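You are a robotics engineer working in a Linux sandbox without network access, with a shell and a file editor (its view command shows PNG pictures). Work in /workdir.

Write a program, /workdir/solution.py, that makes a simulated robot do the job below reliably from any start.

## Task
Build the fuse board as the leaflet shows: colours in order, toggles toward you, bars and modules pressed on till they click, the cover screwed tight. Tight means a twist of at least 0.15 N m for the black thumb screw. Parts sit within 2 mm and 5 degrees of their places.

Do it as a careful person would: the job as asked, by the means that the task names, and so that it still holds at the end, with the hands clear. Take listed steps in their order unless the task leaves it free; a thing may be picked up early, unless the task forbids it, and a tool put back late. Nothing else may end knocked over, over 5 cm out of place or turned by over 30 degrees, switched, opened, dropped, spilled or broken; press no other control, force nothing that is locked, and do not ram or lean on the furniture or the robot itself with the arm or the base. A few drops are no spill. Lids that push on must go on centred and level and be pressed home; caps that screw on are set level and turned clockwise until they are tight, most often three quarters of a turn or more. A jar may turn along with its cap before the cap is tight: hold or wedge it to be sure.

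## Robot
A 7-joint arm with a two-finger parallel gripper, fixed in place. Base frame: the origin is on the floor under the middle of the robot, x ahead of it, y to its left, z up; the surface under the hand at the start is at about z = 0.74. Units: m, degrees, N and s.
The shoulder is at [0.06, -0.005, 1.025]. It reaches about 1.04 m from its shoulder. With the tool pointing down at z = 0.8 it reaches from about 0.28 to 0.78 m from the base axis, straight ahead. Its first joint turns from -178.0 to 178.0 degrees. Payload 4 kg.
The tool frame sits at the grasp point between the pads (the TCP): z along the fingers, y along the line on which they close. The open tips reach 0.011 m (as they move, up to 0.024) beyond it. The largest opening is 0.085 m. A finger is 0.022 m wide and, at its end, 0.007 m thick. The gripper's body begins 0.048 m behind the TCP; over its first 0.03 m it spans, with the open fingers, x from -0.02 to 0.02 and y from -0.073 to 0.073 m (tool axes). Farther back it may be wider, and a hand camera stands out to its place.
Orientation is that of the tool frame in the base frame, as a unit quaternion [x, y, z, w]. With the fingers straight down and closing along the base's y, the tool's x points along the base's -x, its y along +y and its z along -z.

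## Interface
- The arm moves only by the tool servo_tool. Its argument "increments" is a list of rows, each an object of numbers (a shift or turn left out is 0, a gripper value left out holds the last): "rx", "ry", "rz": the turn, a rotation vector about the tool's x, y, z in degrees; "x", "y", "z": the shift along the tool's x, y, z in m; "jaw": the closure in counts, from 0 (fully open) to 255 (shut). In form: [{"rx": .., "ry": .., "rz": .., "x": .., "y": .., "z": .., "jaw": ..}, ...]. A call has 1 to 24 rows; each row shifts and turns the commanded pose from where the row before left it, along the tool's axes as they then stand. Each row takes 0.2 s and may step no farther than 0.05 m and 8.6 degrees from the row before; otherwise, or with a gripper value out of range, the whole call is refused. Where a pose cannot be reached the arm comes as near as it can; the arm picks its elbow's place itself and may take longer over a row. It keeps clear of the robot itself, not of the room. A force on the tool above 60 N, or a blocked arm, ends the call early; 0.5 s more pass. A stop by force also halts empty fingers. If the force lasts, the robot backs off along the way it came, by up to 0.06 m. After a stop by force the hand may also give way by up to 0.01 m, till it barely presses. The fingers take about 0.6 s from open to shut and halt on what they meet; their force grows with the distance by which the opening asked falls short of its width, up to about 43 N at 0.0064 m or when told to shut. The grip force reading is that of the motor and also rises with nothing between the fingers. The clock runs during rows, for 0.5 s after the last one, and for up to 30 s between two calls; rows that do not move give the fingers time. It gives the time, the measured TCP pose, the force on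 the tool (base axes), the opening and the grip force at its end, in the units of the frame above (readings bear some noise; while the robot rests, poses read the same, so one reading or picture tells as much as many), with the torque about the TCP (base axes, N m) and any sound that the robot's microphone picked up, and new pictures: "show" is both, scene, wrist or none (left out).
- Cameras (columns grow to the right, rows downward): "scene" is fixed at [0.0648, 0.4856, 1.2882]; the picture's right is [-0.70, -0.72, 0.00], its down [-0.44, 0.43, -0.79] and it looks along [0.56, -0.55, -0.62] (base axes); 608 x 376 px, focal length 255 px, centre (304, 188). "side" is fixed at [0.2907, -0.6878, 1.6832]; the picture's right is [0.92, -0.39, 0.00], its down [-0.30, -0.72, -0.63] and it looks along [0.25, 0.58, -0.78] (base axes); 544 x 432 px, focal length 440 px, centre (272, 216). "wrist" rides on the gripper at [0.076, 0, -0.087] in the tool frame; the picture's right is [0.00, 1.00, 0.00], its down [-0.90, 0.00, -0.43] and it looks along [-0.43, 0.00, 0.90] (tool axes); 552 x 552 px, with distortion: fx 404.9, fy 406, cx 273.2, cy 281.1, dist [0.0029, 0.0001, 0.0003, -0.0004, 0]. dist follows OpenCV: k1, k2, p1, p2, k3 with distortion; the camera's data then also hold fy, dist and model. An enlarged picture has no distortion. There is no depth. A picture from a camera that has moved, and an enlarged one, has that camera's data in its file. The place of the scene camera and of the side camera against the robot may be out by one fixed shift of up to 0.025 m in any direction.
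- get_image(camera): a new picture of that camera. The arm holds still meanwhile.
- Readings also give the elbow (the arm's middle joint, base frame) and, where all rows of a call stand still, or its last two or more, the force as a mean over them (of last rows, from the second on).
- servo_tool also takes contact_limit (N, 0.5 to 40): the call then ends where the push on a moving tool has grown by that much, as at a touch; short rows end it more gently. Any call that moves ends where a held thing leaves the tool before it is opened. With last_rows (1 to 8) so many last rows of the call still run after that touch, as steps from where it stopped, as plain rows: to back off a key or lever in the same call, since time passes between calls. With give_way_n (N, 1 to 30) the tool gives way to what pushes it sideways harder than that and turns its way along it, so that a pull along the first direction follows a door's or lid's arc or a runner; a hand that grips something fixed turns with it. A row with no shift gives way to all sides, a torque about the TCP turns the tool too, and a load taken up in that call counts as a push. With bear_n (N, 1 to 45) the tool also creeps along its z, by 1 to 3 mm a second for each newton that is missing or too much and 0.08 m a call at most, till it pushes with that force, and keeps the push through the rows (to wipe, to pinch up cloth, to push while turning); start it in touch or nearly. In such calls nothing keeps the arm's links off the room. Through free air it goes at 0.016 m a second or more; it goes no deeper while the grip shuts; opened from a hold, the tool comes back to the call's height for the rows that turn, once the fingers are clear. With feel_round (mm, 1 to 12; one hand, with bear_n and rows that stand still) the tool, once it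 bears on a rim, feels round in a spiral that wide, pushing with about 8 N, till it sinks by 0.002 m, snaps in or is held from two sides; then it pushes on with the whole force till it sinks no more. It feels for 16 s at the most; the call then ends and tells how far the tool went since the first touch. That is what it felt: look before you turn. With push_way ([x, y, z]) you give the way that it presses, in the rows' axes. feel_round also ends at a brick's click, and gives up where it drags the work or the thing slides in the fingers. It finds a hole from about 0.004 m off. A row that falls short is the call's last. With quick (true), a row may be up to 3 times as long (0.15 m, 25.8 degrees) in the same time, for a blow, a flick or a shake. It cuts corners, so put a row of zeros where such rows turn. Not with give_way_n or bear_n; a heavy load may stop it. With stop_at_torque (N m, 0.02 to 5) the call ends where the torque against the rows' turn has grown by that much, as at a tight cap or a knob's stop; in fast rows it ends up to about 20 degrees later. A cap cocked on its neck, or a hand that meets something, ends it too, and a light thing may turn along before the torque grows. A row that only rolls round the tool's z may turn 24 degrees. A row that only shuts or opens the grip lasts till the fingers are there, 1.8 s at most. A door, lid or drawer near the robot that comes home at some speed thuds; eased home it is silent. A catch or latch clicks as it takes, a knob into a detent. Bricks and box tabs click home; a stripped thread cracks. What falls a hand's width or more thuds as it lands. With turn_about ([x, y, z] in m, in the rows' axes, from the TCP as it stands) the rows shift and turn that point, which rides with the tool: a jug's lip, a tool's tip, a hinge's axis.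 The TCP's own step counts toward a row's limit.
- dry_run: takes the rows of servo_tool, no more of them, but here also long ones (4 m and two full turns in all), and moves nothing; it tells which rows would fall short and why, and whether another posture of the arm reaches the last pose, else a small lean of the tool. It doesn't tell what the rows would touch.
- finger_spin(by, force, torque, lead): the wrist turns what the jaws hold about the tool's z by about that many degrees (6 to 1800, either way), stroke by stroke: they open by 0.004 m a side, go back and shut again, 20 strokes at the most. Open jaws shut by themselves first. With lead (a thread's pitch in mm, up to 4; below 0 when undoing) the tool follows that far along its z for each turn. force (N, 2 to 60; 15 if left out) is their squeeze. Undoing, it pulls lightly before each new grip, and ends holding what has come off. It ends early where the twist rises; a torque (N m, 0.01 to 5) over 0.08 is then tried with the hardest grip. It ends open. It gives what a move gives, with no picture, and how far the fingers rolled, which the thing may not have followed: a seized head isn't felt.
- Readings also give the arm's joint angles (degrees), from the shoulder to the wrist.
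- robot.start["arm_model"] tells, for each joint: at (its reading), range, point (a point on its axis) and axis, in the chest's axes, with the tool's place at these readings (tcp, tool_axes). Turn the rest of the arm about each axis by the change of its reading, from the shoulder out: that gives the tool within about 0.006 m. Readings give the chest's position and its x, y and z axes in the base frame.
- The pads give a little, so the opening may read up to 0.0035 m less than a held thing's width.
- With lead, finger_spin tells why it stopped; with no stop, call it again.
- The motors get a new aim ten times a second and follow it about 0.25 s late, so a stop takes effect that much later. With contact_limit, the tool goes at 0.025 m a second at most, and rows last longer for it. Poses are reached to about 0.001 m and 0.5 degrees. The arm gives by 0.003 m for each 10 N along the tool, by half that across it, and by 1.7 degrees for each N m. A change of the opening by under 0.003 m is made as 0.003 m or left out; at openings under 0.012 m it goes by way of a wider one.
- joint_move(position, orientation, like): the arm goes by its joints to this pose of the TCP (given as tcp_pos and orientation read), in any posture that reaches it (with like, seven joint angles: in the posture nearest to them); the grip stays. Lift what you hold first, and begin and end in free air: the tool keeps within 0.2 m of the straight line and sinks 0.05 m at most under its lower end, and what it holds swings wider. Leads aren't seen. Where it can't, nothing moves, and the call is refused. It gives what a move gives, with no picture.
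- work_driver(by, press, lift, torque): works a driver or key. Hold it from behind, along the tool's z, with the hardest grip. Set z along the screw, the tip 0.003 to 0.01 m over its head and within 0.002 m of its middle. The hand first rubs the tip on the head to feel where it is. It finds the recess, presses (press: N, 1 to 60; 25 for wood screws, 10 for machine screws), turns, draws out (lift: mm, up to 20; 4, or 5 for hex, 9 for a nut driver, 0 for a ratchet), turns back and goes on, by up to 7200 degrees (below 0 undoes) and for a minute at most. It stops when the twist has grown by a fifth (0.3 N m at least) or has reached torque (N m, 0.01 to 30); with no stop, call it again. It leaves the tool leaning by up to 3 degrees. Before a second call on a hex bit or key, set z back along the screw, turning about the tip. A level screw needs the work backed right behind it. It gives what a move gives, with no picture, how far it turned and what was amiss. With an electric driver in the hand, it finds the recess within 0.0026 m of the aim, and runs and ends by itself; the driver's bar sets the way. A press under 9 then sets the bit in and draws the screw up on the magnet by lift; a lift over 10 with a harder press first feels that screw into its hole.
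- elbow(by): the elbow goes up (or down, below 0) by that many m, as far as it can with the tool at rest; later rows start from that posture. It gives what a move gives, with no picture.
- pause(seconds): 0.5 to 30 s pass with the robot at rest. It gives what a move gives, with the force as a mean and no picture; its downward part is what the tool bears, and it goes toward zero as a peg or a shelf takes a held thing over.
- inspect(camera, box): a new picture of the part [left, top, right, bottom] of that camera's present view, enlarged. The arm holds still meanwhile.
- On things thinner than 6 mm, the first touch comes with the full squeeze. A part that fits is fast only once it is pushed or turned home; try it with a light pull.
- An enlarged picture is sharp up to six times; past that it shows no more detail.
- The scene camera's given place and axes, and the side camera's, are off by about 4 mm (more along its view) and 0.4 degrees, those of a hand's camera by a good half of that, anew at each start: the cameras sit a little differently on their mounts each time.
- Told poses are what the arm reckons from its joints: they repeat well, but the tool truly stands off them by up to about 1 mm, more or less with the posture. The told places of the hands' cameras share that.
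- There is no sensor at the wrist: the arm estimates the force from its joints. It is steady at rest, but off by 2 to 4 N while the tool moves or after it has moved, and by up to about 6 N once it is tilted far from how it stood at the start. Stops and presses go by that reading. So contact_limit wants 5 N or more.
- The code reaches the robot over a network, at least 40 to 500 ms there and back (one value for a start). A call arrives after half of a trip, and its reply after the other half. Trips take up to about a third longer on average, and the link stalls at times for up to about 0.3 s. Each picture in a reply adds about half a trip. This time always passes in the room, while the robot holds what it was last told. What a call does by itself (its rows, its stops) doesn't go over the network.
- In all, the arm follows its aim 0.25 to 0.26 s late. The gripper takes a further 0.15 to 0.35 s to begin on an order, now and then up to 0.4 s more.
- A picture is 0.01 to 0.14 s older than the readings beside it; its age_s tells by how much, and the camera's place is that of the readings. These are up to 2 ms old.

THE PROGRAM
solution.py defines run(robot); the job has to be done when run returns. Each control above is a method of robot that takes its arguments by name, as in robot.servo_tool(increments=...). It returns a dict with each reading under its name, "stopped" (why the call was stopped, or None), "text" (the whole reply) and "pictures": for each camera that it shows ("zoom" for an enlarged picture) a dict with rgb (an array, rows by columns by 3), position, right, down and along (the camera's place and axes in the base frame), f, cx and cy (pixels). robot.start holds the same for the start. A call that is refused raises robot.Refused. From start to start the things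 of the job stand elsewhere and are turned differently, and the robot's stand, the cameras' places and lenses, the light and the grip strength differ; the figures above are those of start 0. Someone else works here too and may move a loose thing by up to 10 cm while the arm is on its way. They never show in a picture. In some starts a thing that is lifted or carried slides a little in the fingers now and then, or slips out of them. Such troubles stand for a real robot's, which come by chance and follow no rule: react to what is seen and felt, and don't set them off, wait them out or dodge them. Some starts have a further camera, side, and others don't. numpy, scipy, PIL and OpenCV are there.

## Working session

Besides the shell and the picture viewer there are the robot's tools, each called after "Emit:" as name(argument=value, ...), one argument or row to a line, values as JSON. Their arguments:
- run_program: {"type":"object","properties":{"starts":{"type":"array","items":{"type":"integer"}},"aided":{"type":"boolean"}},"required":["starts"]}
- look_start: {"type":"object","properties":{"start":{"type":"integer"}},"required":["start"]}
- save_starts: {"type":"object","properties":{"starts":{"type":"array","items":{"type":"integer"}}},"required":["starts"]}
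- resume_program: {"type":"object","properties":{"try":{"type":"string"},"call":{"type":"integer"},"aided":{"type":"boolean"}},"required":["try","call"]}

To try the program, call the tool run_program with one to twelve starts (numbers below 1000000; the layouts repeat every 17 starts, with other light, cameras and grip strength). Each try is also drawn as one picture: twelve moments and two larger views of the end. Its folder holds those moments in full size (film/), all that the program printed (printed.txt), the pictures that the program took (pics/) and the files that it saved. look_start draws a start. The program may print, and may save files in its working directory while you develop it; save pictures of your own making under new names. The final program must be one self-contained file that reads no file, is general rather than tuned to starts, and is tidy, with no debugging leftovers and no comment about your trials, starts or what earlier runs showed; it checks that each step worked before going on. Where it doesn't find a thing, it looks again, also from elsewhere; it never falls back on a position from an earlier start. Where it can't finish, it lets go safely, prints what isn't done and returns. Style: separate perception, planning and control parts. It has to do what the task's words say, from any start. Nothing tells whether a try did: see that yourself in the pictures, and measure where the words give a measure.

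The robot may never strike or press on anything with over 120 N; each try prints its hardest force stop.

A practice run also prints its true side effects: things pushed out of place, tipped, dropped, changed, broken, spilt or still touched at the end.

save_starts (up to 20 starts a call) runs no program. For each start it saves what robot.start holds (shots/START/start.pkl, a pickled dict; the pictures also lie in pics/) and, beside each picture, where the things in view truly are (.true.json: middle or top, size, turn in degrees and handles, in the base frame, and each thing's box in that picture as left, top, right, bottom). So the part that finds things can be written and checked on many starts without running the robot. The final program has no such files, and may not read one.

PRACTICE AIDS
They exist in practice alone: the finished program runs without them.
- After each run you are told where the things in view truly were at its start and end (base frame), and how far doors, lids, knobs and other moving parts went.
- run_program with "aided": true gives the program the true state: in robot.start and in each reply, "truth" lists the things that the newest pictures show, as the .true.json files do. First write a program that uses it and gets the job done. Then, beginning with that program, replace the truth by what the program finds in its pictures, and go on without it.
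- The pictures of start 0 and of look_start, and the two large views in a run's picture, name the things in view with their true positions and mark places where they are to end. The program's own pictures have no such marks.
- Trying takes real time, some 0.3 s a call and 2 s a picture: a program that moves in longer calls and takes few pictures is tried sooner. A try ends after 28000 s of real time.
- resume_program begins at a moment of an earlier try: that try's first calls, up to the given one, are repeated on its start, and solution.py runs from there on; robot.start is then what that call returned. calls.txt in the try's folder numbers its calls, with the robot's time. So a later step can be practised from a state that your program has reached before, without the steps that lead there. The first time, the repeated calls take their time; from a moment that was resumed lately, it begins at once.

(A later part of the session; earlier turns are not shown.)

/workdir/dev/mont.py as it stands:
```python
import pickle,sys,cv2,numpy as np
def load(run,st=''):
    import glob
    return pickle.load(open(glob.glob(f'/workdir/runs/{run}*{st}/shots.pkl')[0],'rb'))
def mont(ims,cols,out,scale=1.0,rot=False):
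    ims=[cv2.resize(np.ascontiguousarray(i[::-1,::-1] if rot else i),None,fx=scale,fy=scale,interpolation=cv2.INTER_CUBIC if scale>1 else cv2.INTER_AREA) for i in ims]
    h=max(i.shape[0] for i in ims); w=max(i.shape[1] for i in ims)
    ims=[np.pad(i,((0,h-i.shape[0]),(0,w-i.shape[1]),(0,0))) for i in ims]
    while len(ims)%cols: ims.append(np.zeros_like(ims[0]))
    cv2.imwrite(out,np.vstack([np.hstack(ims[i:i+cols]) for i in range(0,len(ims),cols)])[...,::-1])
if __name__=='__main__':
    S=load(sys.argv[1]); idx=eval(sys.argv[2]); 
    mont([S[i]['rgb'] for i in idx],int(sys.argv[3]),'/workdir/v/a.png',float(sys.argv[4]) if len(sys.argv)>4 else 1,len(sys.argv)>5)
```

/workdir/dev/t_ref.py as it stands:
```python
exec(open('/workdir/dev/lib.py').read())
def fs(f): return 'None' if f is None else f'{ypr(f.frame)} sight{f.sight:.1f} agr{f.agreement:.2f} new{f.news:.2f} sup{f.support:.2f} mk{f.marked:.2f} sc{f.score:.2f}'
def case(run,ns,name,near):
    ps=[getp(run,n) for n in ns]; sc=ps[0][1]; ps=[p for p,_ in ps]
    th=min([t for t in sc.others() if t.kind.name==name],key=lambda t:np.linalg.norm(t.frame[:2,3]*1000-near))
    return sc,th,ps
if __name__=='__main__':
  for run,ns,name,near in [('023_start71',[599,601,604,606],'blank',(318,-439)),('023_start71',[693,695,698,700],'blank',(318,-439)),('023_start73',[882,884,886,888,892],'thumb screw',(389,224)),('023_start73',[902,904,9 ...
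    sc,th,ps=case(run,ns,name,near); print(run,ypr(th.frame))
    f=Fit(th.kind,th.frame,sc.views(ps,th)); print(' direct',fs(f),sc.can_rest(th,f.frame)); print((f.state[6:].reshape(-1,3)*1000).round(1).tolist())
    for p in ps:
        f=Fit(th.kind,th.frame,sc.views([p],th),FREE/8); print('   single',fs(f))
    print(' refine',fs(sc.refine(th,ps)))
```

```bash
cd /workdir && cat dev/lib.py dev/ed.py && time python dev/t_ref.py; grep -n -A25 "== 2[0-9] tighten" runs/023_start84/log.txt | cut -c1-170 | head -70
```

```text
import sys,glob,time,pickle,os; sys.path.insert(0,'/workdir/dev')
os.environ['OMP_NUM_THREADS']=os.environ['OPENBLAS_NUM_THREADS']='1'
for _f in sorted(glob.glob('/workdir/src/*.py')): exec(compile(open(_f).read(),_f,'exec'))
from mont import load,mont
cv2.setNumThreads(1)
np.set_printoptions(precision=2,suppress=True,linewidth=170)
def told(p):
    U,_,W=np.linalg.svd(np.c_[p['right'],p['down'],p['along']]); return pose(p['position'],U@W)
def mount(S): return untwist(np.mean([twist(inverse(p['tool'])@told(p)) for p in S if 'tool' in p],0))
def pic(p,M,C=np.eye(4),gains=1.0): return Picture(p['rgb'],told(p)@C,p['f'],(p['cx']-.5,p['cy']-.5),told(p)@inverse(M),p['width'],gains)
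def overlay(p,items,sc=1,view=None,im=None):
    im=cv2.resize(p.rgb if im is None else im,None,fx=sc,fy=sc,interpolation=cv2.INTER_CUBIC)
    for k,T in items:
        i,_=visible_edges(k.shape,carry(inverse(T),p.eye)); P=carry(T,k.shape.edge_points[i])
        if view is not None: P=P[view.in_sight(P)[1]]
        for u in (p.project(P)[0]+.5)*sc-.5:
            if abs(u).max()<5000: cv2.circle(im,tuple((u*16).round().astype(int)),12,(255,0,255),-1,cv2.LINE_AA,4)
    return im
def shade_im(p): return cv2.resize(np.array([v[0] for v in SHADES.values()],np.uint8)[p.shades],None,fx=2,fy=2,interpolation=cv2.INTER_NEAREST)
def ypr(T): return np.r_[T[:3,3]*1000,Rotation.from_matrix(T[:3,:3]).as_euler('ZYX',degrees=True)].round(1)
def getp(run,n):
    d=pickle.load(open(glob.glob(f'/workdir/runs/{run}*/p/{n}.pkl')[0],'rb')); p=Picture(cv2.imdecode(d['png'],1),*d['args']); sc=Scene()
    for t,f in zip(sc.things,d['frames']): t.frame=f
    sc.table=Table([(0,0),(0,1),(1,0)]); sc.table.planes=d['table']; p.d=d; return p,sc
def getstate(run,n):
    s=pickle.load(open(glob.glob(f'/workdir/runs/{run}*/state{n}.pkl')[0],'rb')); sc=Scene(); seats=leaflet_seats(sc.case)
    sc.table=Table([(0,0),(0,1),(1,0)]); sc.table.planes=s['table']
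    for t,f,z in zip(sc.things,s['frames'],s['seats']):
        t.frame=f
        if z is not None: t.settle(seats[z],inverse(sc.case.frame)@f)
    arm=Arm(s['start']); R=Router(arm,sc); return s,sc,seats,Planner(R)
def sub(p,a,b,cnt=1):
    s=open(p).read(); assert a in s,(p,a); open(p,'w').write(s.replace(a,b,cnt))
def between(p,a,b,new):
    s=open(p).read(); i=s.index(a); j=s.index(b,i) if b else len(s); open(p,'w').write(s[:i]+new+s[j:])
G,B,A,V,E,F,C,H=['/workdir/src/'+n+'.py' for n in 'a_geometry b_parts c_arm d_vision e_scene f_plan g_control h_job'.split()]
023_start71 [ 320.5 -439.9  740.4 -160.2   -0.2   -0.2]
 direct [ 320.5 -438.9  739.4 -160.    -0.4   -0.3] sight4.0 agr0.82 new0.64 sup0.40 mk1.00 sc2.76 True
[[-0.9, 0.6, -0.1], [-0.8, 0.2, -1.6], [-0.3, -2.1, -1.1], [-0.2, 0.6, 0.5]]
   single [ 318.6 -438.8  739.5 -160.2   -1.3   -0.3] sight1.0 agr0.66 new0.46 sup0.58 mk1.00 sc2.77
   single [ 319.6 -441.2  741.5 -160.1    0.     0.2] sight1.0 agr0.72 new0.69 sup0.47 mk1.00 sc2.85
   single [ 320.7 -440.7  739.3 -160.1   -0.6    0.2] sight1.0 agr0.72 new0.64 sup0.59 mk1.00 sc3.04
   single [ 320.9 -438.2  739.  -160.     0.2   -0.2] sight1.0 agr0.69 new0.55 sup0.57 mk1.00 sc2.89
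 refine None
023_start71 [ 321.1 -440.   740.4 -159.8   -0.    -0. ]
 direct [ 320.4 -438.8  739.8 -159.7   -0.3   -0.1] sight4.0 agr0.82 new0.66 sup0.37 mk1.00 sc2.73 True
[[-0.5, 0.6, -0.8], [0.4, -0.4, 0.7], [0.2, -1.6, -0.4], [-0.1, 0.7, 0.2]]
   single [ 318.6 -438.7  739.5 -159.7   -1.3   -0.2] sight1.0 agr0.66 new0.46 sup0.59 mk1.00 sc2.81
   single [ 319.5 -441.5  741.8 -159.6   -0.     0.2] sight1.0 agr0.71 new0.67 sup0.47 mk1.00 sc2.81
   single [ 320.6 -440.5  739.4 -159.6   -0.6    0.2] sight1.0 agr0.71 new0.62 sup0.58 mk1.00 sc2.99
   single [ 320.9 -437.8  738.8 -159.6    0.2   -0.2] sight1.0 agr0.69 new0.55 sup0.58 mk1.00 sc2.89
 refine None
023_start73 [389.3 224.  754.2 160.4 -14.2  39.6]
 direct [389.1 223.3 756.  154.1  -9.6  42.8] sight5.0 agr0.85 new0.44 sup0.24 mk1.00 sc2.27 True
[[-0.1, 0.3, -0.9], [0.3, 1.3, 2.1], [1.2, -0.7, -0.9], [-0.1, -0.2, 0.4], [-0.2, 0.1, -0.4]]
   single [389.7 223.2 754.6 160.2 -14.   36. ] sight1.0 agr0.70 new0.35 sup0.23 mk1.00 sc1.99
   single [388.7 224.3 755.7 162.1 -15.2  37.1] sight1.0 agr0.75 new0.48 sup0.40 mk1.00 sc2.53
   single [389.8 222.9 755.2 160.  -14.4  38.7] sight1.0 agr0.66 new0.31 sup0.16 mk1.00 sc1.78
   single [389.9 224.4 755.5 160.7 -13.7  37.5] sight1.0 agr0.68 new0.35 sup0.24 mk1.00 sc2.01
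   single [387.7 223.8 754.3 158.4 -18.8  40.1] sight1.0 agr0.71 new0.41 sup0.30 mk1.00 sc2.22
 refine None
023_start73 [387.2 223.8 755.  -45.4  -6.5 -47.7]
 direct [386.8 222.5 756.2 -47.6  -6.  -50.5] sight5.0 agr0.85 new0.46 sup0.27 mk1.00 sc2.35 True
[[-0.3, -0.3, -0.2], [2.6, -1.2, 4.4], [0.1, -0.3, -0.2], [-0.2, -1.1, 1.5], [0.5, 0.5, 0.4]]
   single [386.8 222.9 755.8 -46.5  -5.2 -46.5] sight1.0 agr0.74 new0.45 sup0.33 mk1.00 sc2.35
   single [387.2 223.6 755.9 -48.9  -4.9 -47. ] sight1.0 agr0.72 new0.39 sup0.29 mk1.00 sc2.19
   single [386.  221.8 755.8 -44.5  -7.3 -46.2] sight1.0 agr0.67 new0.29 sup0.21 mk1.00 sc1.87
   single [388.5 223.1 755.6 -46.7  -6.8 -46.2] sight1.0 agr0.67 new0.35 sup0.23 mk1.00 sc1.98
   single [387.8 222.3 755.1 -43.2  -8.7 -47.3] sight1.0 agr0.74 new0.44 sup0.36 mk1.00 sc2.39
 refine None
902:== 23 tighten the thumb screw call 788 t 1597.3 cpu 98 pics 188
903-   #789 1604s se24  [513.1 -31.3 891.5] e2.1/0.2  F [1.7 0.9 0.4] w32.3 q[-26  33 -34  98  22  54  39]  
904-   #790 1607s se12  [498.5  46.  887.2] e1.8/0.3  F [0.4 0.5 1.1] w32.3 q[-28  39 -53 100  36  59  92]  
905-   #791 1609s se5  [498.3  46.5 866.9] e2.3/0.4  F [1.4 1.1 0.4] w32.3 q[-27  41 -52 102  38  56  90]  
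906-   #792 1611s se1  [497.4  44.1 867.6] e1.4/0.3  F [-0.8 -2.3 -0.5] w24.8 q[-27  41 -52 101  38  57  90]  
907-   #793 1615s se11 stop=0.4 [497.8  41.6 866.9] e2.7/0.8  F [-4.3 -6.9 -0.8] w24.8   
908-   #794 1617s se1  [498.   41.6 867. ] e2.7/0.8  F [ 1.6  0.9 -0.7] w32.8 q[ 50  54  81 104 -56  74 -72]  
909-   #795 1621s se11  [499.1  45.7 867.9] e1.8/0.3  F [ 0.4 -1.3  0.7] w32.8 q[-35  53 -72 101  54  69  76]  
910-   #796 1622s se1  [499.   46.  867.3] e2.0/0.0  F [1.  0.7 0.3] w32.8 q[-34  53 -72 101  54  69  76]  
911-   #797 1623s se1  [497.5  44.5 866.5] e1.1/0.4  F [-1.  -2.5  2.6] w24.8 q[-35  53 -72 101  54  69  76]  
912-   #798 1628s se11 stop=0.4 [497.8  41.5 866.4] e2.9/0.5  F [-6.1 -6.7  0.1] w24.8   
913-   #799 1630s se1  [498.   41.5 866.5] e2.8/0.8  F [ 0.9  2.  -0.3] w32.8 q[ 50  54  80 105 -56  74 -72]  
914-   #800 1634s se10  [499.4  46.2 867.6] e2.4/0.4  F [1.1 0.6 0.5] w32.8 q[-36  60 -82 101  62  77  47]  
915-   #801 1635s se2  [499.4  46.  863.2] e2.1/0.4  F [1.2 2.3 0.2] w32.8 q[-36  61 -82 101  62  77  47]  
916-   #802 1637s se1  [498.   46.  863.1] e2.0/0.4  F [-0.9 -0.5  1.2] w24.8 q[-36  60 -81 101  62  77  46]  
917-   #803 1638s se4 stop=0.4 [501.3  44.5 862.9] e2.8/0.7  F [ 4.8 -3.4  1.1] w24.8   
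918-   #804 1640s se1  [501.3  44.5 862.8] e2.8/0.7  F [0.6 0.6 0.1] w32.8 q[-15  34 -30 102  22  49   4]  
919-   #805 1642s se4  [499.3  46.  862.3] e1.9/0.2  F [0.2 0.9 0.5] w32.8 q[-36  60 -81 102  62  77  46]  
920-   #806 1643s se1  [499.   46.1 862.3] e1.9/0.2  F [0.2 1.  0.4] w32.8 q[-36  60 -81 102  62  77  46]  
921-   #807 1644s se1  [497.9  45.9 862.5] e1.8/0.2  F [-1.7 -0.2 -0.2] w24.8 q[-36  60 -81 102  62  77  46]  
922-   #808 1646s se4 stop=0.4 [501.4  44.5 862.1] e2.9/1.0  F [ 3.6 -2.8 -0.2] w24.8   
923-   #809 1648s se1  [501.5  44.5 862.1] e3.0/1.0  F [ 0.4  1.6 -0.8] w32.8 q[-15  34 -30 102  22  49   4]  
924-   #810 1650s se4  [499.3  45.8 862.6] e1.7/0.6  F [ 0.3 -0.4 -0.8] w32.8 q[-36  60 -82 102  62  76  46]  
925-   #811 1651s se1  [499.2  46.2 862.5] e2.1/0.4  F [-0.3 -0.5  1.2] w32.8 q[-36  60 -81 102  62  76  46]  
926-   #812 1653s se1  [498.1  45.8 862.7] e1.8/0.4  F [-1.3 -0.6  1. ] w24.8 q[-36  60 -81 102  62  77  46]  
927-   #813 1654s se4 stop=0.4 [501.4  44.4 862.2] e2.8/0.7  F [ 3.1 -1.3  0.1] w24.8   
--
1063:== 24 tighten the thumb screw call 949 t 1944.5 cpu 100 pics 192
1064-   #950 1950s se20  [ 498.6 -201.9  883.1] e1.3/0.6  F [ 1.6  0.2 -0.9] w32.8 q[-60  51 -65  91  48  70  83]  
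1065-   #951 1952s se6  [ 498.8 -201.7  863.6] e0.8/0.6  F [0.7 1.7 0.5] w32.8 q[-60  52 -64  93  49  68  82]  
1066-   #952 1954s se1  [ 498.9 -201.9  863.9] e0.8/0.6  F [1.  1.9 0.4] w24.3 q[-60  52 -64  93  49  68  82]  
1067-   #953 1958s se11 stop=0.4 [ 498.  -203.2  863.1] e2.3/0.5  F [-0.8 -2.8 -1.1] w24.3   
1068-   #954 1960s se1  [ 498.1 -203.2  863.2] e2.2/0.5  F [ 0.9  0.2 -0.7] w32.8 q[ 14  51  69  96 -51  70 -78]  
1069-   #955 1964s se11  [ 498.7 -202.5  863.7] e1.2/0.5  F [ 1.2  1.4 -1.6] w32.8 q[-60  53 -66  93  51  69  81]  
1070-   #956 1965s se1  [ 499.  -202.   863.4] e0.8/0.3  F [1.3 1.  0.1] w32.8 q[-60  53 -66  93  51  69  81]  
1071-   #957 1966s se1  [ 499.1 -202.1  862.5] e0.9/0.2  F [0.6 1.  1.6] w24.8 q[-60  53 -66  93  51  69  81]  
1072-   #958 1971s se11 stop=0.4 [ 498.1 -203.1  862. ] e2.3/0.6  F [ 0.3 -1.5 -0.2] w24.8   
1073-   #959 1972s se1  [ 498.7 -202.4  863.1] e1.1/0.4  F [0.2 1.5 0. ] w32.8 q[ 14  53  72  96 -53  72 -76]  
1074-   #960 1977s se11  [ 499.1 -202.4  863.1] e0.8/0.3  F [ 0.2  1.6 -1.9] w32.8 q[-60  54 -66  93  52  69  81]  
1075-   #961 1978s se1  [ 499.1 -202.1  862.7] e0.6/0.4  F [ 0.2  0.6 -0.3] w32.8 q[-60  53 -66  93  52  69  81]  
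1076-   #962 1979s se1  [ 499.  -202.2  862.8] e0.8/0.4  F [ 0.4  0.6 -0.3] w24.8 q[-60  53 -66  93  52  69  81]  
1077-   #963 1983s se11 stop=0.4 [ 498.2 -203.1  862.1] e2.0/0.9  F [ 0.8 -2.7 -1.2] w24.8   
1078-   #964 1984s se1  [ 498.8 -201.9  862.5] e0.9/0.4  F [ 1.6  0.8 -0.8] w32.8 q[ 14  53  72  96 -53  72 -77]  
1079-   #965 1988s se11  [ 499.2 -202.7  863. ] e1.1/0.2  F [1.1 0.7 1.6] w32.8 q[-60  54 -66  93  52  69  81]  
1080-   #966 1989s se1  [ 498.5 -202.1  862.1] e1.2/0.4  F [1.1 0.  0.7] w32.8 q[-60  54 -66  93  52  69  80]  
1081-   #967 1991s se1  [ 498.8 -201.9  862.5] e1.0/0.5  F [1.7 0.9 0.8] w24.8 q[-60  54 -66  93  52  69  80]  
1082-   #968 1995s se11 stop=0.4 [ 498.2 -203.   861.7] e2.0/0.5  F [-1.  -1.9 -0.2] w24.8   
1083-   #969 1996s se1  [ 498.9 -202.1  862.2] e0.8/0.2  F [1.3 1.8 0.3] w32.8 q[ 14  53  72  96 -53  72 -76]  
1084-   #970 2000s se11  [ 498.8 -201.8  861.7] e1.0/0.3  F [ 1.3  0.4 -1. ] w32.8 q[-60  54 -66  93  52  69  80]  
1085-   #971 2002s se1  [ 498.7 -201.8  861.8] e1.0/0.4  F [ 1.3  0.4 -0.9] w32.8 q[-60  54 -66  93  52  69  80]  
1086-   #972 2003s se1  [ 498.7 -201.8  861.9] e1.0/0.4  F [ 1.2 -0.3 -0.7] w24.8 q[-60  54 -66  93  52  69  80]  
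1087-   #973 2007s se11 stop=0.4 [ 498.  -203.1  861.5] e2.1/0.8  F [ 0.8 -1.9 -2.1] w24.8   
1088-   #974 2008s se1  [ 498.7 -201.5  861.7] e1.0/0.3  F [ 1.7  0.7 -1.1] w32.8 q[ 14  53  72  96 -53  72 -77]  
real	0m3.897s
user	0m3.613s
sys	0m0.148s
```

```bash
cd /workdir && for s in 68 70 71 72 73 77 81 82 83 84; do echo "-- $s"; grep -E "^== .*tighten|^!!.*tighten| holds |fi0|refine thumb" runs/023_start$s/log.txt | tail -32 | awk '/tighten/{f=1} f|| /holds/' | grep -vE "refine thumb.*None$" | cut -c1-150 | sed -e 's/sight.*//' | tail -14; done | head -130
```

```text
-- 68
 refine thumb screw [1002, 1004] [497.7  52.8 833.9 -89.8  -0.    0. ] -> [498.   52.8 830.  -85.2   0.2   0.1] 
!! #1004 Could not tighten the thumb screw yet: it is not down tight.
   #1022 1859s fi0 by=70.0 forc=20 torq=0.33 lead=0.8 [497.5  53.  862.2] e0.6/14.7  F [-0.1 -1.   0.7] w36.5 q[-30  46 -61 102  46  61  44] STOP:the 
 refine thumb screw [1026, 1028] [497.7  52.8 830.2 -89.8  -0.    0. ] -> [ 497.5   52.7  829.5 -145.3   -0.1    0.3] 
== 24 tighten the thumb screw call 1028 t 1868.2 cpu 110 pics 223
   #1066 1958s fi0 by=70.0 forc=20 torq=0.33 lead=0.8 [ 498.3 -193.5  862.5] e0.9/69.9  F [ 0.2 -0.6  1.5] w37.6 q[-49  41 -41  94  31  56  26]  {'fin
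   #1069 1968s fi0 by=70.0 forc=20 torq=0.33 lead=0.8 [ 498.5 -193.1  861.6] e0.2/69.9  F [ 0.3 -0.9  1.3] w37.6 q[-50  42 -42  94  33  57  24]  {'fin
   #1072 1978s fi0 by=70.0 forc=20 torq=0.33 lead=0.8 [ 498.3 -193.7  861.8] e0.5/70.0  F [ 0.9 -0.2  0.8] w37.6 q[-50  42 -44  94  34  57  24]  {'fin
   #1075 1987s fi0 by=70.0 forc=20 torq=0.33 lead=0.8 [ 499.3 -192.9  861.1] e1.1/69.8  F [ 0.1 -0.6  1. ] w37.2 q[-51  43 -45  94  35  58  22]  {'fin
   #1078 1997s fi0 by=70.0 forc=20 torq=0.33 lead=0.8 [ 498.7 -193.6  861.9] e0.5/69.9  F [ 0.2 -1.3  2.2] w37.2 q[-52  43 -46  94  35  58  22]  {'fin
   #1081 2007s fi0 by=70.0 forc=20 torq=0.33 lead=0.8 [ 498.8 -192.8  861.7] e0.6/70.3  F [-0.9 -0.9  1.1] w37.2 q[-52  44 -47  94  36  59  21]  {'fin
   #1084 2017s fi0 by=70.0 forc=20 torq=0.33 lead=0.8 [ 498.2 -193.5  861.9] e0.4/70.0  F [ 0.2 -0.6  1.1] w37.2 q[-52  44 -47  94  36  58  21]  {'fin
   #1087 2031s fi0 by=70.0 forc=20 torq=0.33 lead=0.8 [ 497.9 -193.2  861.6] e0.5/5.9  F [-0.3 -0.9  1.3] w37.2 q[-62  60 -77  94  60  77  67] STOP:th
 refine thumb screw [1091, 1093] [ 498.4 -193.2  830.2  -89.8   -0.     0. ] -> [ 498.2 -192.7  829.2  -85.3    0.1   -0.2] 
-- 70
 refine thumb screw [1086, 1088] [549.3 113.7 830.3 -90.   -0.    0. ] -> [547.8 113.9 831.1 -88.1  -0.1  -0.3] 
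== 24 tighten the thumb screw call 1088 t 2298.7 cpu 117 pics 241
   #1117 2377s fi0 by=70.0 forc=20 torq=0.33 lead=0.8 [ 549.1 -131.7  861.6] e0.8/70.3  F [ 2.7 -1.6 -1. ] w37.6 q[-37  43 -38  89  30  58  27]  {'fin
   #1120 2388s fi0 by=70.0 forc=20 torq=0.33 lead=0.8 [ 549.7 -132.   861.6] e0.4/69.7  F [ 2.6  0.3 -0.5] w37.6 q[-38  44 -39  88  31  59  27]  {'fin
   #1123 2398s fi0 by=70.0 forc=20 torq=0.33 lead=0.8 [ 549.  -132.4  861.5] e0.6/70.0  F [ 0.8  2.2 -1.2] w37.6 q[-38  44 -40  88  32  59  26]  {'fin
   #1126 2408s fi0 by=70.0 forc=20 torq=0.33 lead=0.8 [ 548.5 -132.1  862.2] e1.0/70.0  F [ 0.8 -0.1 -3.1] w37.6 q[-39  44 -41  89  32  59  25]  {'fin
   #1129 2419s fi0 by=70.0 forc=20 torq=0.33 lead=0.8 [ 548.2 -131.9  861.7] e1.3/70.0  F [ 0.   0.1 -2.1] w37.6 q[-39  44 -41  88  32  60  25]  {'fin
   #1132 2430s fi0 by=70.0 forc=20 torq=0.33 lead=0.8 [ 549.2 -131.9  861.9] e0.5/69.9  F [ 1.6 -0.2 -0.3] w37.2 q[-40  45 -43  88  34  60  24]  {'fin
   #1135 2440s fi0 by=70.0 forc=20 torq=0.33 lead=0.8 [ 548.5 -132.4  861.6] e0.9/70.3  F [ 2.1  0.3 -0.9] w37.6 q[-40  45 -43  89  34  60  24]  {'fin
   #1138 2450s fi0 by=70.0 forc=20 torq=0.33 lead=0.8 [ 549.1 -132.1  861.2] e0.7/69.7  F [ 1.9 -0.3 -1.2] w37.6 q[-40  45 -43  89  34  60  24]  {'fin
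 refine thumb screw [1142, 1144] [ 549.5 -132.3  834.   -90.    -0.     0. ] -> [ 549.3 -131.9  831.7  -86.4    0.5   -0.1] 
!! #1144 Could not tighten the thumb screw yet: it is not down tight.
   #1168 2533s fi0 by=70.0 forc=20 torq=0.33 lead=0.8 [ 549.3 -132.7  861.9] e0.4/1.8  F [ 1.2 -0.1 -2.4] w37.6 q[-45  50 -54  88  43  65  85] STOP:th
 refine thumb screw [1172, 1174] [ 549.5 -132.3  830.3  -90.    -0.     0. ] -> [ 548.1 -132.7  830.4  -85.8   -0.1   -0.3] 
-- 71
   #1043 2113s fi0 by=70.0 forc=20 torq=0.33 lead=0.8 [ 518.3 -232.4  861.4] e0.9/69.9  F [-1.  -3.1 -2.5] w37.4 q[-48  44 -36  87  28  58  32]  {'fin
   #1046 2123s fi0 by=70.0 forc=20 torq=0.33 lead=0.8 [ 517.8 -232.6  861.2] e0.4/70.1  F [ 0.9 -3.6 -1.8] w37.4 q[-49  44 -38  87  30  59  31]  {'fin
   #1049 2133s fi0 by=70.0 forc=20 torq=0.33 lead=0.8 [ 517.6 -232.7  861.2] e0.4/69.9  F [-0.5 -3.8 -2.4] w37.4 q[-49  44 -39  87  30  60  31]  {'fin
   #1052 2143s fi0 by=70.0 forc=20 torq=0.33 lead=0.8 [ 517.2 -233.   862.1] e0.9/70.2  F [ 0.9 -2.3 -0.7] w37.4 q[-50  44 -39  87  31  60  30]  {'fin
   #1055 2153s fi0 by=70.0 forc=20 torq=0.33 lead=0.8 [ 517.6 -232.8  861.3] e0.4/69.8  F [ 0.  -3.4 -1.2] w37.4 q[-50  45 -40  86  31  60  30]  {'fin
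   #1058 2164s fi0 by=70.0 forc=20 torq=0.33 lead=0.8 [ 517.7 -232.8  861.6] e0.5/69.8  F [-1.1 -2.7 -4.7] w37.4 q[-50  45 -41  87  32  60  30]  {'fin
   #1061 2173s fi0 by=70.0 forc=20 torq=0.33 lead=0.8 [ 517.4 -232.9  861.2] e0.5/70.4  F [-0.8 -4.  -3. ] w37.4 q[-50  45 -41  87  32  60  30]  {'fin
   #1064 2183s fi0 by=70.0 forc=20 torq=0.33 lead=0.8 [ 517.8 -232.6  861.6] e0.4/69.6  F [ 0.5 -3.4 -2.3] w37.4 q[-50  45 -41  87  32  60  30]  {'fin
   #1067 2193s fi0 by=70.0 forc=20 torq=0.33 lead=0.8 [ 517.7 -233.   861.4] e0.6/70.1  F [-0.2 -3.3 -1.9] w37.4 q[-50  45 -41  87  33  60  29]  {'fin
   #1070 2204s fi0 by=70.0 forc=20 torq=0.33 lead=0.8 [ 517.8 -233.1  860.9] e0.9/70.2  F [-0.9 -2.4 -2.1] w37.4 q[-50  45 -41  87  33  60  29]  {'fin
 refine thumb screw [1074, 1076] [ 517.4 -232.5  833.6  -90.    -0.    -0. ] -> [ 516.3 -233.1  830.   -89.3    0.2   -0.1] 
!! #1076 Could not tighten the thumb screw yet: it is not down tight.
   #1090 2252s fi0 by=70.0 forc=20 torq=0.33 lead=0.8 [ 517.  -232.4  861.7] e0.5/10.4  F [-1.9 -0.6 -1.4] w37.4 q[-61  57 -68  87  54  73  74] STOP:t
 refine thumb screw [1094, 1096] [ 517.4 -232.5  829.9  -90.    -0.    -0. ] -> [ 516.3 -232.6  829.   -90.7    0.1   -0.1] 
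-- 72
== 24 tighten the thumb screw call 1058 t 2086.7 cpu 118 pics 238
   #1091 2177s fi0 by=70.0 forc=20 torq=0.33 lead=0.8 [ 487.3 -203.   860.8] e1.2/70.2  F [-0.9  2.6 -1.9] w36.0 q[-50  40 -40  96  31  55  26]  {'fin
   #1094 2187s fi0 by=70.0 forc=20 torq=0.33 lead=0.8 [ 487.7 -202.8  861.3] e0.9/69.9  F [-1.6  1.5 -1.2] w37.2 q[-52  41 -43  96  33  56  25]  {'fin
   #1097 2197s fi0 by=70.0 forc=20 torq=0.33 lead=0.8 [ 487.1 -203.6  861.7] e1.2/70.0  F [-0.4  2.8  0.5] w37.6 q[-53  42 -44  96  33  56  25]  {'fin
   #1100 2207s fi0 by=70.0 forc=20 torq=0.33 lead=0.8 [ 487.6 -203.2  861.3] e0.8/70.0  F [-0.7  1.3  0.7] w37.6 q[-53  42 -45  95  34  57  24]  {'fin
   #1103 2217s fi0 by=70.0 forc=20 torq=0.33 lead=0.8 [ 487.6 -202.8  860.9] e1.1/69.9  F [-0.9  2.5 -1.2] w36.0 q[-53  43 -46  96  36  57  23]  {'fin
   #1106 2227s fi0 by=70.0 forc=20 torq=0.33 lead=0.8 [ 486.7 -203.3  861.4] e1.6/70.1  F [ 0.3  2.4 -0.8] w37.2 q[-54  43 -46  95  35  58  23]  {'fin
   #1109 2237s fi0 by=70.0 forc=20 torq=0.33 lead=0.8 [ 487.6 -202.7  862. ] e1.2/69.9  F [-0.5  2.6 -0.5] w37.2 q[-54  43 -47  95  36  58  22]  {'fin
   #1112 2247s fi0 by=70.0 forc=20 torq=0.33 lead=0.8 [ 486.7 -203.5  861.9] e1.7/70.3  F [-0.5  3.5 -1.4] w37.2 q[-54  43 -47  96  36  57  22]  {'fin
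   #1115 2257s fi0 by=70.0 forc=20 torq=0.33 lead=0.8 [ 488.  -202.8  861.4] e0.7/69.9  F [-1.9  1.2 -0.1] w37.2 q[-54  43 -47  95  36  58  22]  {'fin
 refine thumb screw [1119, 1121] [ 488.3 -203.5  833.5  -90.1    0.     0. ] -> [ 488.  -203.1  830.4  -91.5    0.2   -0. ] 
!! #1121 Could not tighten the thumb screw yet: it is not down tight.
   #1134 2305s fi0 by=70.0 forc=20 torq=0.33 lead=0.8 [ 487.9 -204.8  862.3] e1.6/6.7  F [ 0.5  3.  -0.6] w37.6 q[-62  53 -66  95  52  69  74] STOP:th
 refine thumb screw [1138, 1140] [ 488.3 -203.5  829.9  -90.1    0.     0. ] -> [ 487.3 -203.2  829.9 -128.9   -0.1   -0.2] 
-- 73
   #1025 1873s fi0 by=70.0 forc=20 torq=0.33 lead=0.8 [532.4 153.1 861.5] e1.2/69.6  F [-0.7 -0.8 -0.2] w37.6 q[ -6  43 -41  91  32  58  -8]  {'finger
   #1028 1883s fi0 by=70.0 forc=20 torq=0.33 lead=0.8 [531.9 152.3 861.1] e1.5/70.4  F [ 0.5 -0.3 -0.3] w37.6 q[ -7  44 -42  91  33  58  -9]  {'finger
   #1031 1893s fi0 by=70.0 forc=20 torq=0.33 lead=0.8 [532.4 152.8 861.3] e0.9/69.9  F [-0.2 -1.2 -0.2] w37.6 q[ -7  44 -43  91  33  59  -9]  {'finger
   #1034 1903s fi0 by=70.0 forc=20 torq=0.33 lead=0.8 [532.2 152.4 861.6] e1.2/69.9  F [ 0.8 -1.1 -0.6] w37.6 q[ -7  44 -43  90  33  59  -8]  {'finger
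   #1037 1913s fi0 by=70.0 forc=20 torq=0.33 lead=0.8 [532.8 153.2 861. ] e0.9/69.9  F [ 1.2 -0.6 -0.9] w37.2 q[ -7  44 -43  90  34  59  -9]  {'finger
   #1040 1922s fi0 by=70.0 forc=20 torq=0.33 lead=0.8 [531.8 152.3 860.6] e1.7/70.2  F [-0.4 -0.5 -0.2] w37.2 q[ -8  44 -44  91  35  59 -11]  {'finger
   #1043 1932s fi0 by=70.0 forc=20 torq=0.33 lead=0.8 [532.5 153.2 861.4] e1.1/69.9  F [-0.6 -0.9  0.2] w37.2 q[ -8  44 -44  90  34  59  -9]  {'finger
 refine thumb screw [1047, 1049] [533.3 152.5 833.4 -90.   -0.    0. ] -> [533.4 152.9 830.2  35.8  -0.3  -0.1] 
!! #1049 Could not tighten the thumb screw yet: it is not down tight.
   #1083 2004s fi0 by=70.0 forc=20 torq=0.33 lead=0.8 [532.7 153.1 860.9] e0.9/6.7  F [ 0.9 -0.8 -0.8] w37.2 q[ -9  46 -46  90  36  60  52] STOP:the t
 refine thumb screw [1087, 1089] [533.3 152.5 829.8 -90.   -0.    0. ] -> [532.  153.1 830.4 -88.4   0.1  -0.2] 
== 24 tighten the thumb screw call 1089 t 2013.0 cpu 125 pics 254
   #1142 2135s fi0 by=70.0 forc=20 torq=0.33 lead=0.8 [533.  -92.9 861.1] e0.6/3.7  F [-0.5 -1.2 -2. ] w37.2 q[-48  56 -69  93  55  71  73] STOP:the t
 refine thumb screw [1146, 1148] [533.3 -93.5 829.8 -90.   -0.    0. ] -> [532.  -93.3 830.  -87.9  -0.3  -0.4] 
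-- 77
   #1027 2280s fi0 by=70.0 forc=20 torq=0.33 lead=0.8 [ 497.  -153.3  862.8] e1.0/70.0  F [ 1.5  0.1 -0.2] w37.6 q[-44  39 -40  98  30  54  25]  {'fin
   #1030 2290s fi0 by=70.0 forc=20 torq=0.33 lead=0.8 [ 497.1 -153.5  861.5] e0.4/69.8  F [ 0.9  0.9 -0.1] w37.6 q[-46  40 -43  98  32  55  23]  {'fin
   #1033 2301s fi0 by=70.0 forc=20 torq=0.33 lead=0.8 [ 497.3 -153.3  861.9] e0.3/70.1  F [ 1.4 -0.1 -2. ] w37.6 q[-47  41 -44  98  33  56  22]  {'fin
   #1036 2312s fi0 by=70.0 forc=20 torq=0.33 lead=0.8 [ 496.4 -153.7  861.7] e0.8/70.3  F [ 1.  -0.5 -3.7] w37.6 q[-48  41 -46  97  34  56  21]  {'fin
   #1039 2323s fi0 by=70.0 forc=20 torq=0.33 lead=0.8 [ 497.6 -153.7  862. ] e0.5/69.8  F [ 0.6 -1.  -2.2] w37.6 q[-48  42 -47  97  36  57  20]  {'fin
   #1042 2333s fi0 by=70.0 forc=20 torq=0.33 lead=0.8 [ 497.4 -152.8  861.8] e0.8/69.8  F [ 1.6  1.3 -1. ] w37.2 q[-49  42 -48  98  37  57  20]  {'fin
   #1045 2344s fi0 by=70.0 forc=20 torq=0.33 lead=0.8 [ 497.1 -153.6  861.7] e0.2/70.3  F [-0.3  1.8  0.6] w37.2 q[-49  42 -48  98  37  57  19]  {'fin
   #1048 2354s fi0 by=70.0 forc=20 torq=0.33 lead=0.8 [ 497.1 -153.7  861.6] e0.3/69.7  F [ 0.9  0.2 -3.1] w37.2 q[-50  43 -49  97  37  58  19]  {'fin
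   #1051 2365s fi0 by=70.0 forc=20 torq=0.33 lead=0.8 [ 497.  -153.4  861.7] e0.3/70.2  F [-0.5  1.8 -0.9] w37.6 q[-49  43 -48  98  37  57  19]  {'fin
   #1054 2376s fi0 by=70.0 forc=20 torq=0.33 lead=0.8 [ 497.2 -153.6  862.2] e0.3/69.8  F [ 0.2  0.2 -2.7] w37.6 q[-49  43 -49  97  37  58  19]  {'fin
 refine thumb screw [1058, 1060] [ 497.2 -153.5  834.1  -90.    -0.     0. ] -> [ 496.3 -153.4  829.9  -98.4   -0.3   -0.5] 
!! #1060 Could not tighten the thumb screw yet: it is not down tight.
   #1074 2436s fi0 by=70.0 forc=20 torq=0.33 lead=0.8 [ 497.1 -153.6  862.1] e0.2/7.1  F [ 0.2 -0.2 -0.5] w36.3 q[-56  51 -65  97  51  66  71] STOP:th
 refine thumb screw [1078, 1080] [ 497.2 -153.5  830.4  -90.    -0.     0. ] -> [ 496.9 -152.9  829.4  -96.8    0.2    0.1] 
-- 81
 refine thumb screw [1037, 1039] [477.9  94.5 830.5 -90.2  -0.   -0. ] -> [476.9  94.  829.8 -90.2   0.2  -0.3] 
== 24 tighten the thumb screw call 1039 t 1965.2 cpu 111 pics 225
   #1062 2029s fi0 by=70.0 forc=20 torq=0.33 lead=0.8 [ 477.  -151.8  862. ] e0.4/70.2  F [ 1.5 -2.3 -0.9] w37.2 q[-47  38 -42 101  31  53  24]  {'fin
   #1065 2039s fi0 by=70.0 forc=20 torq=0.33 lead=0.8 [ 476.6 -152.1  861.9] e0.8/69.8  F [ 0.7 -1.3 -2.5] w37.2 q[-48  38 -44 102  32  53  23]  {'fin
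   #1068 2048s fi0 by=70.0 forc=20 torq=0.33 lead=0.8 [ 477.  -151.9  862.3] e0.5/70.0  F [ 2.2  1.3 -1.4] w37.2 q[-50  40 -47 101  36  55  20]  {'fin
   #1071 2058s fi0 by=70.0 forc=20 torq=0.33 lead=0.8 [ 477.7 -151.7  861.6] e0.7/69.9  F [ 1.6 -0.4 -0.9] w37.2 q[-51  40 -48 101  35  55  20]  {'fin
   #1074 2068s fi0 by=70.0 forc=20 torq=0.33 lead=0.8 [ 477.4 -152.2  862. ] e0.7/70.3  F [ 2.2  0.4 -0.7] w37.6 q[-51  41 -48 101  36  56  19]  {'fin
   #1077 2078s fi0 by=70.0 forc=20 torq=0.33 lead=0.8 [ 477.1 -151.9  862.5] e0.6/69.8  F [ 2.2  0.7 -0.8] w37.6 q[-51  41 -49 102  37  55  19]  {'fin
   #1080 2088s fi0 by=70.0 forc=20 torq=0.33 lead=0.8 [ 477.  -152.1  861.2] e1.0/70.0  F [ 1.4  0.1 -1.1] w37.6 q[-52  41 -50 102  38  56  18]  {'fin
   #1083 2098s fi0 by=70.0 forc=20 torq=0.33 lead=0.8 [ 477.5 -152.   861.6] e0.7/70.1  F [ 2.1  1.2 -3.2] w37.6 q[-52  41 -50 101  37  56  18]  {'fin
 refine thumb screw [1087, 1089] [ 477.1 -151.5  834.1  -90.2   -0.    -0. ] -> [ 476.4 -152.1  832.   -88.9    0.2   -0.3] 
!! #1089 Could not tighten the thumb screw yet: it is not down tight.
   #1108 2165s fi0 by=70.0 forc=20 torq=0.33 lead=0.8 [ 476.4 -151.7  862.1] e0.7/10.7  F [1.3 1.  0.1] w37.2 q[-58  50 -66 101  50  65  67] STOP:the 
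 refine thumb screw [1112, 1114] [ 477.1 -151.5  830.5  -90.2   -0.    -0. ] -> [ 476.7 -151.9  830.1  -98.1    0.    -0.2] 
-- 82
   #971 2002s fi0 by=70.0 forc=20 torq=0.33 lead=0.8 [ 493.4 -283.4  860.7] e0.2/69.9  F [ 0.2 -0.3 -1.4] w37.6 q[-52  43 -33  86  26  58  33]  {'fing
   #974 2013s fi0 by=70.0 forc=20 torq=0.33 lead=0.8 [ 492.6 -283.4  861.7] e1.1/70.1  F [ 0.  -1.9 -1. ] w37.2 q[-53  43 -34  86  27  58  32]  {'fing
   #977 2023s fi0 by=70.0 forc=20 torq=0.33 lead=0.8 [ 493.2 -283.4  860.5] e0.5/70.1  F [-1.2 -0.6 -0.7] w37.2 q[-54  44 -35  86  28  59  31]  {'fing
   #980 2034s fi0 by=70.0 forc=20 torq=0.33 lead=0.8 [ 493.  -283.6  860.9] e0.4/69.9  F [-0.7 -0.2 -0.8] w37.2 q[-54  44 -36  86  28  59  32]  {'fing
   #983 2044s fi0 by=70.0 forc=20 torq=0.33 lead=0.8 [ 493.4 -283.5  860.7] e0.2/70.1  F [ 1.3 -0.9 -0.9] w37.6 q[-54  44 -37  86  29  60  31]  {'fing
   #986 2054s fi0 by=70.0 forc=20 torq=0.33 lead=0.8 [ 493.2 -283.5  861.5] e0.6/70.2  F [ 1.7  1.1 -0.5] w37.6 q[-54  44 -38  86  30  60  30]  {'fing
   #989 2064s fi0 by=70.0 forc=20 torq=0.33 lead=0.8 [ 493.3 -283.2  861.5] e0.7/69.6  F [ 0.3  0.4 -0.5] w37.6 q[-56  45 -39  86  31  60  30]  {'fing
   #992 2075s fi0 by=70.0 forc=20 torq=0.33 lead=0.8 [ 493.8 -283.4  860.5] e0.6/70.2  F [ 0.1  0.3 -0.6] w37.6 q[-55  45 -38  86  30  60  30]  {'fing
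   #995 2085s fi0 by=70.0 forc=20 torq=0.33 lead=0.8 [ 493.6 -283.4  860.5] e0.5/69.8  F [ 0.6 -0.8 -1.1] w37.6 q[-55  45 -39  86  31  60  30]  {'fing
   #998 2096s fi0 by=70.0 forc=20 torq=0.33 lead=0.8 [ 493.3 -283.6  861.4] e0.5/70.3  F [ 0.2  0.7 -0.5] w36.4 q[-55  45 -39  85  31  61  29]  {'fing
 refine thumb screw [1002, 1004] [ 493.4 -283.5  833.1  -89.8   -0.     0. ] -> [ 493.5 -283.   829.7  -82.6    0.1    0.3] 
!! #1004 Could not tighten the thumb screw yet: it is not down tight.
   #1017 2152s fi0 by=70.0 forc=20 torq=0.33 lead=0.8 [ 493.2 -284.1  860.4] e0.8/8.5  F [-0.1  0.2 -2.3] w36.4 q[-65  55 -63  86  51  71  76] STOP:th
 refine thumb screw [1021, 1023] [ 493.4 -283.5  829.4  -89.8   -0.     0. ] -> [ 492.8 -282.8  829.    11.3    0.2    0.3] 
-- 83
== 24 tighten the thumb screw call 978 t 1763.7 cpu 109 pics 209
   #1011 1844s fi0 by=70.0 forc=20 torq=0.33 lead=0.8 [ 496.1 -151.5  861.7] e1.1/70.1  F [ 3.1  1.4 -3.3] w37.2 q[-45  40 -41  98  31  54  24]  {'fin
   #1014 1854s fi0 by=70.0 forc=20 torq=0.33 lead=0.8 [ 496.9 -151.9  861.1] e0.1/70.1  F [ 1.9  0.4 -2.1] w37.2 q[-47  40 -44  98  33  55  22]  {'fin
   #1017 1864s fi0 by=70.0 forc=20 torq=0.33 lead=0.8 [ 496.2 -152.2  861. ] e0.7/69.8  F [ 3.6 -0.5 -1.4] w37.2 q[-47  41 -45  98  34  56  21]  {'fin
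   #1020 1874s fi0 by=70.0 forc=20 torq=0.33 lead=0.8 [ 496.3 -152.5  861. ] e0.8/69.8  F [ 1.8 -0.4 -1.5] w37.6 q[-55  49 -62  97  47  64  11]  {'fin
   #1023 1884s fi0 by=70.0 forc=20 torq=0.33 lead=0.8 [ 497.2 -151.3  861.3] e0.9/70.2  F [ 0.6 -1.4 -1.5] w37.2 q[-53  47 -58  97  44  62  12]  {'fin
   #1026 1894s fi0 by=70.0 forc=20 torq=0.33 lead=0.8 [ 496.2 -152.1  861.4] e0.7/69.9  F [ 1.6  0.3 -2.5] w37.6 q[-53  46 -56  98  43  61  14]  {'fin
   #1029 1903s fi0 by=70.0 forc=20 torq=0.33 lead=0.8 [ 496.3 -152.1  861.2] e0.6/70.4  F [ 2.7  0.4 -2.6] w37.6 q[-52  45 -55  98  42  60  14]  {'fin
   #1032 1913s fi0 by=70.0 forc=20 torq=0.33 lead=0.8 [ 496.4 -152.   860.7] e0.7/69.7  F [ 1.4 -1.1 -3. ] w37.6 q[-51  44 -53  98  41  59  16]  {'fin
```

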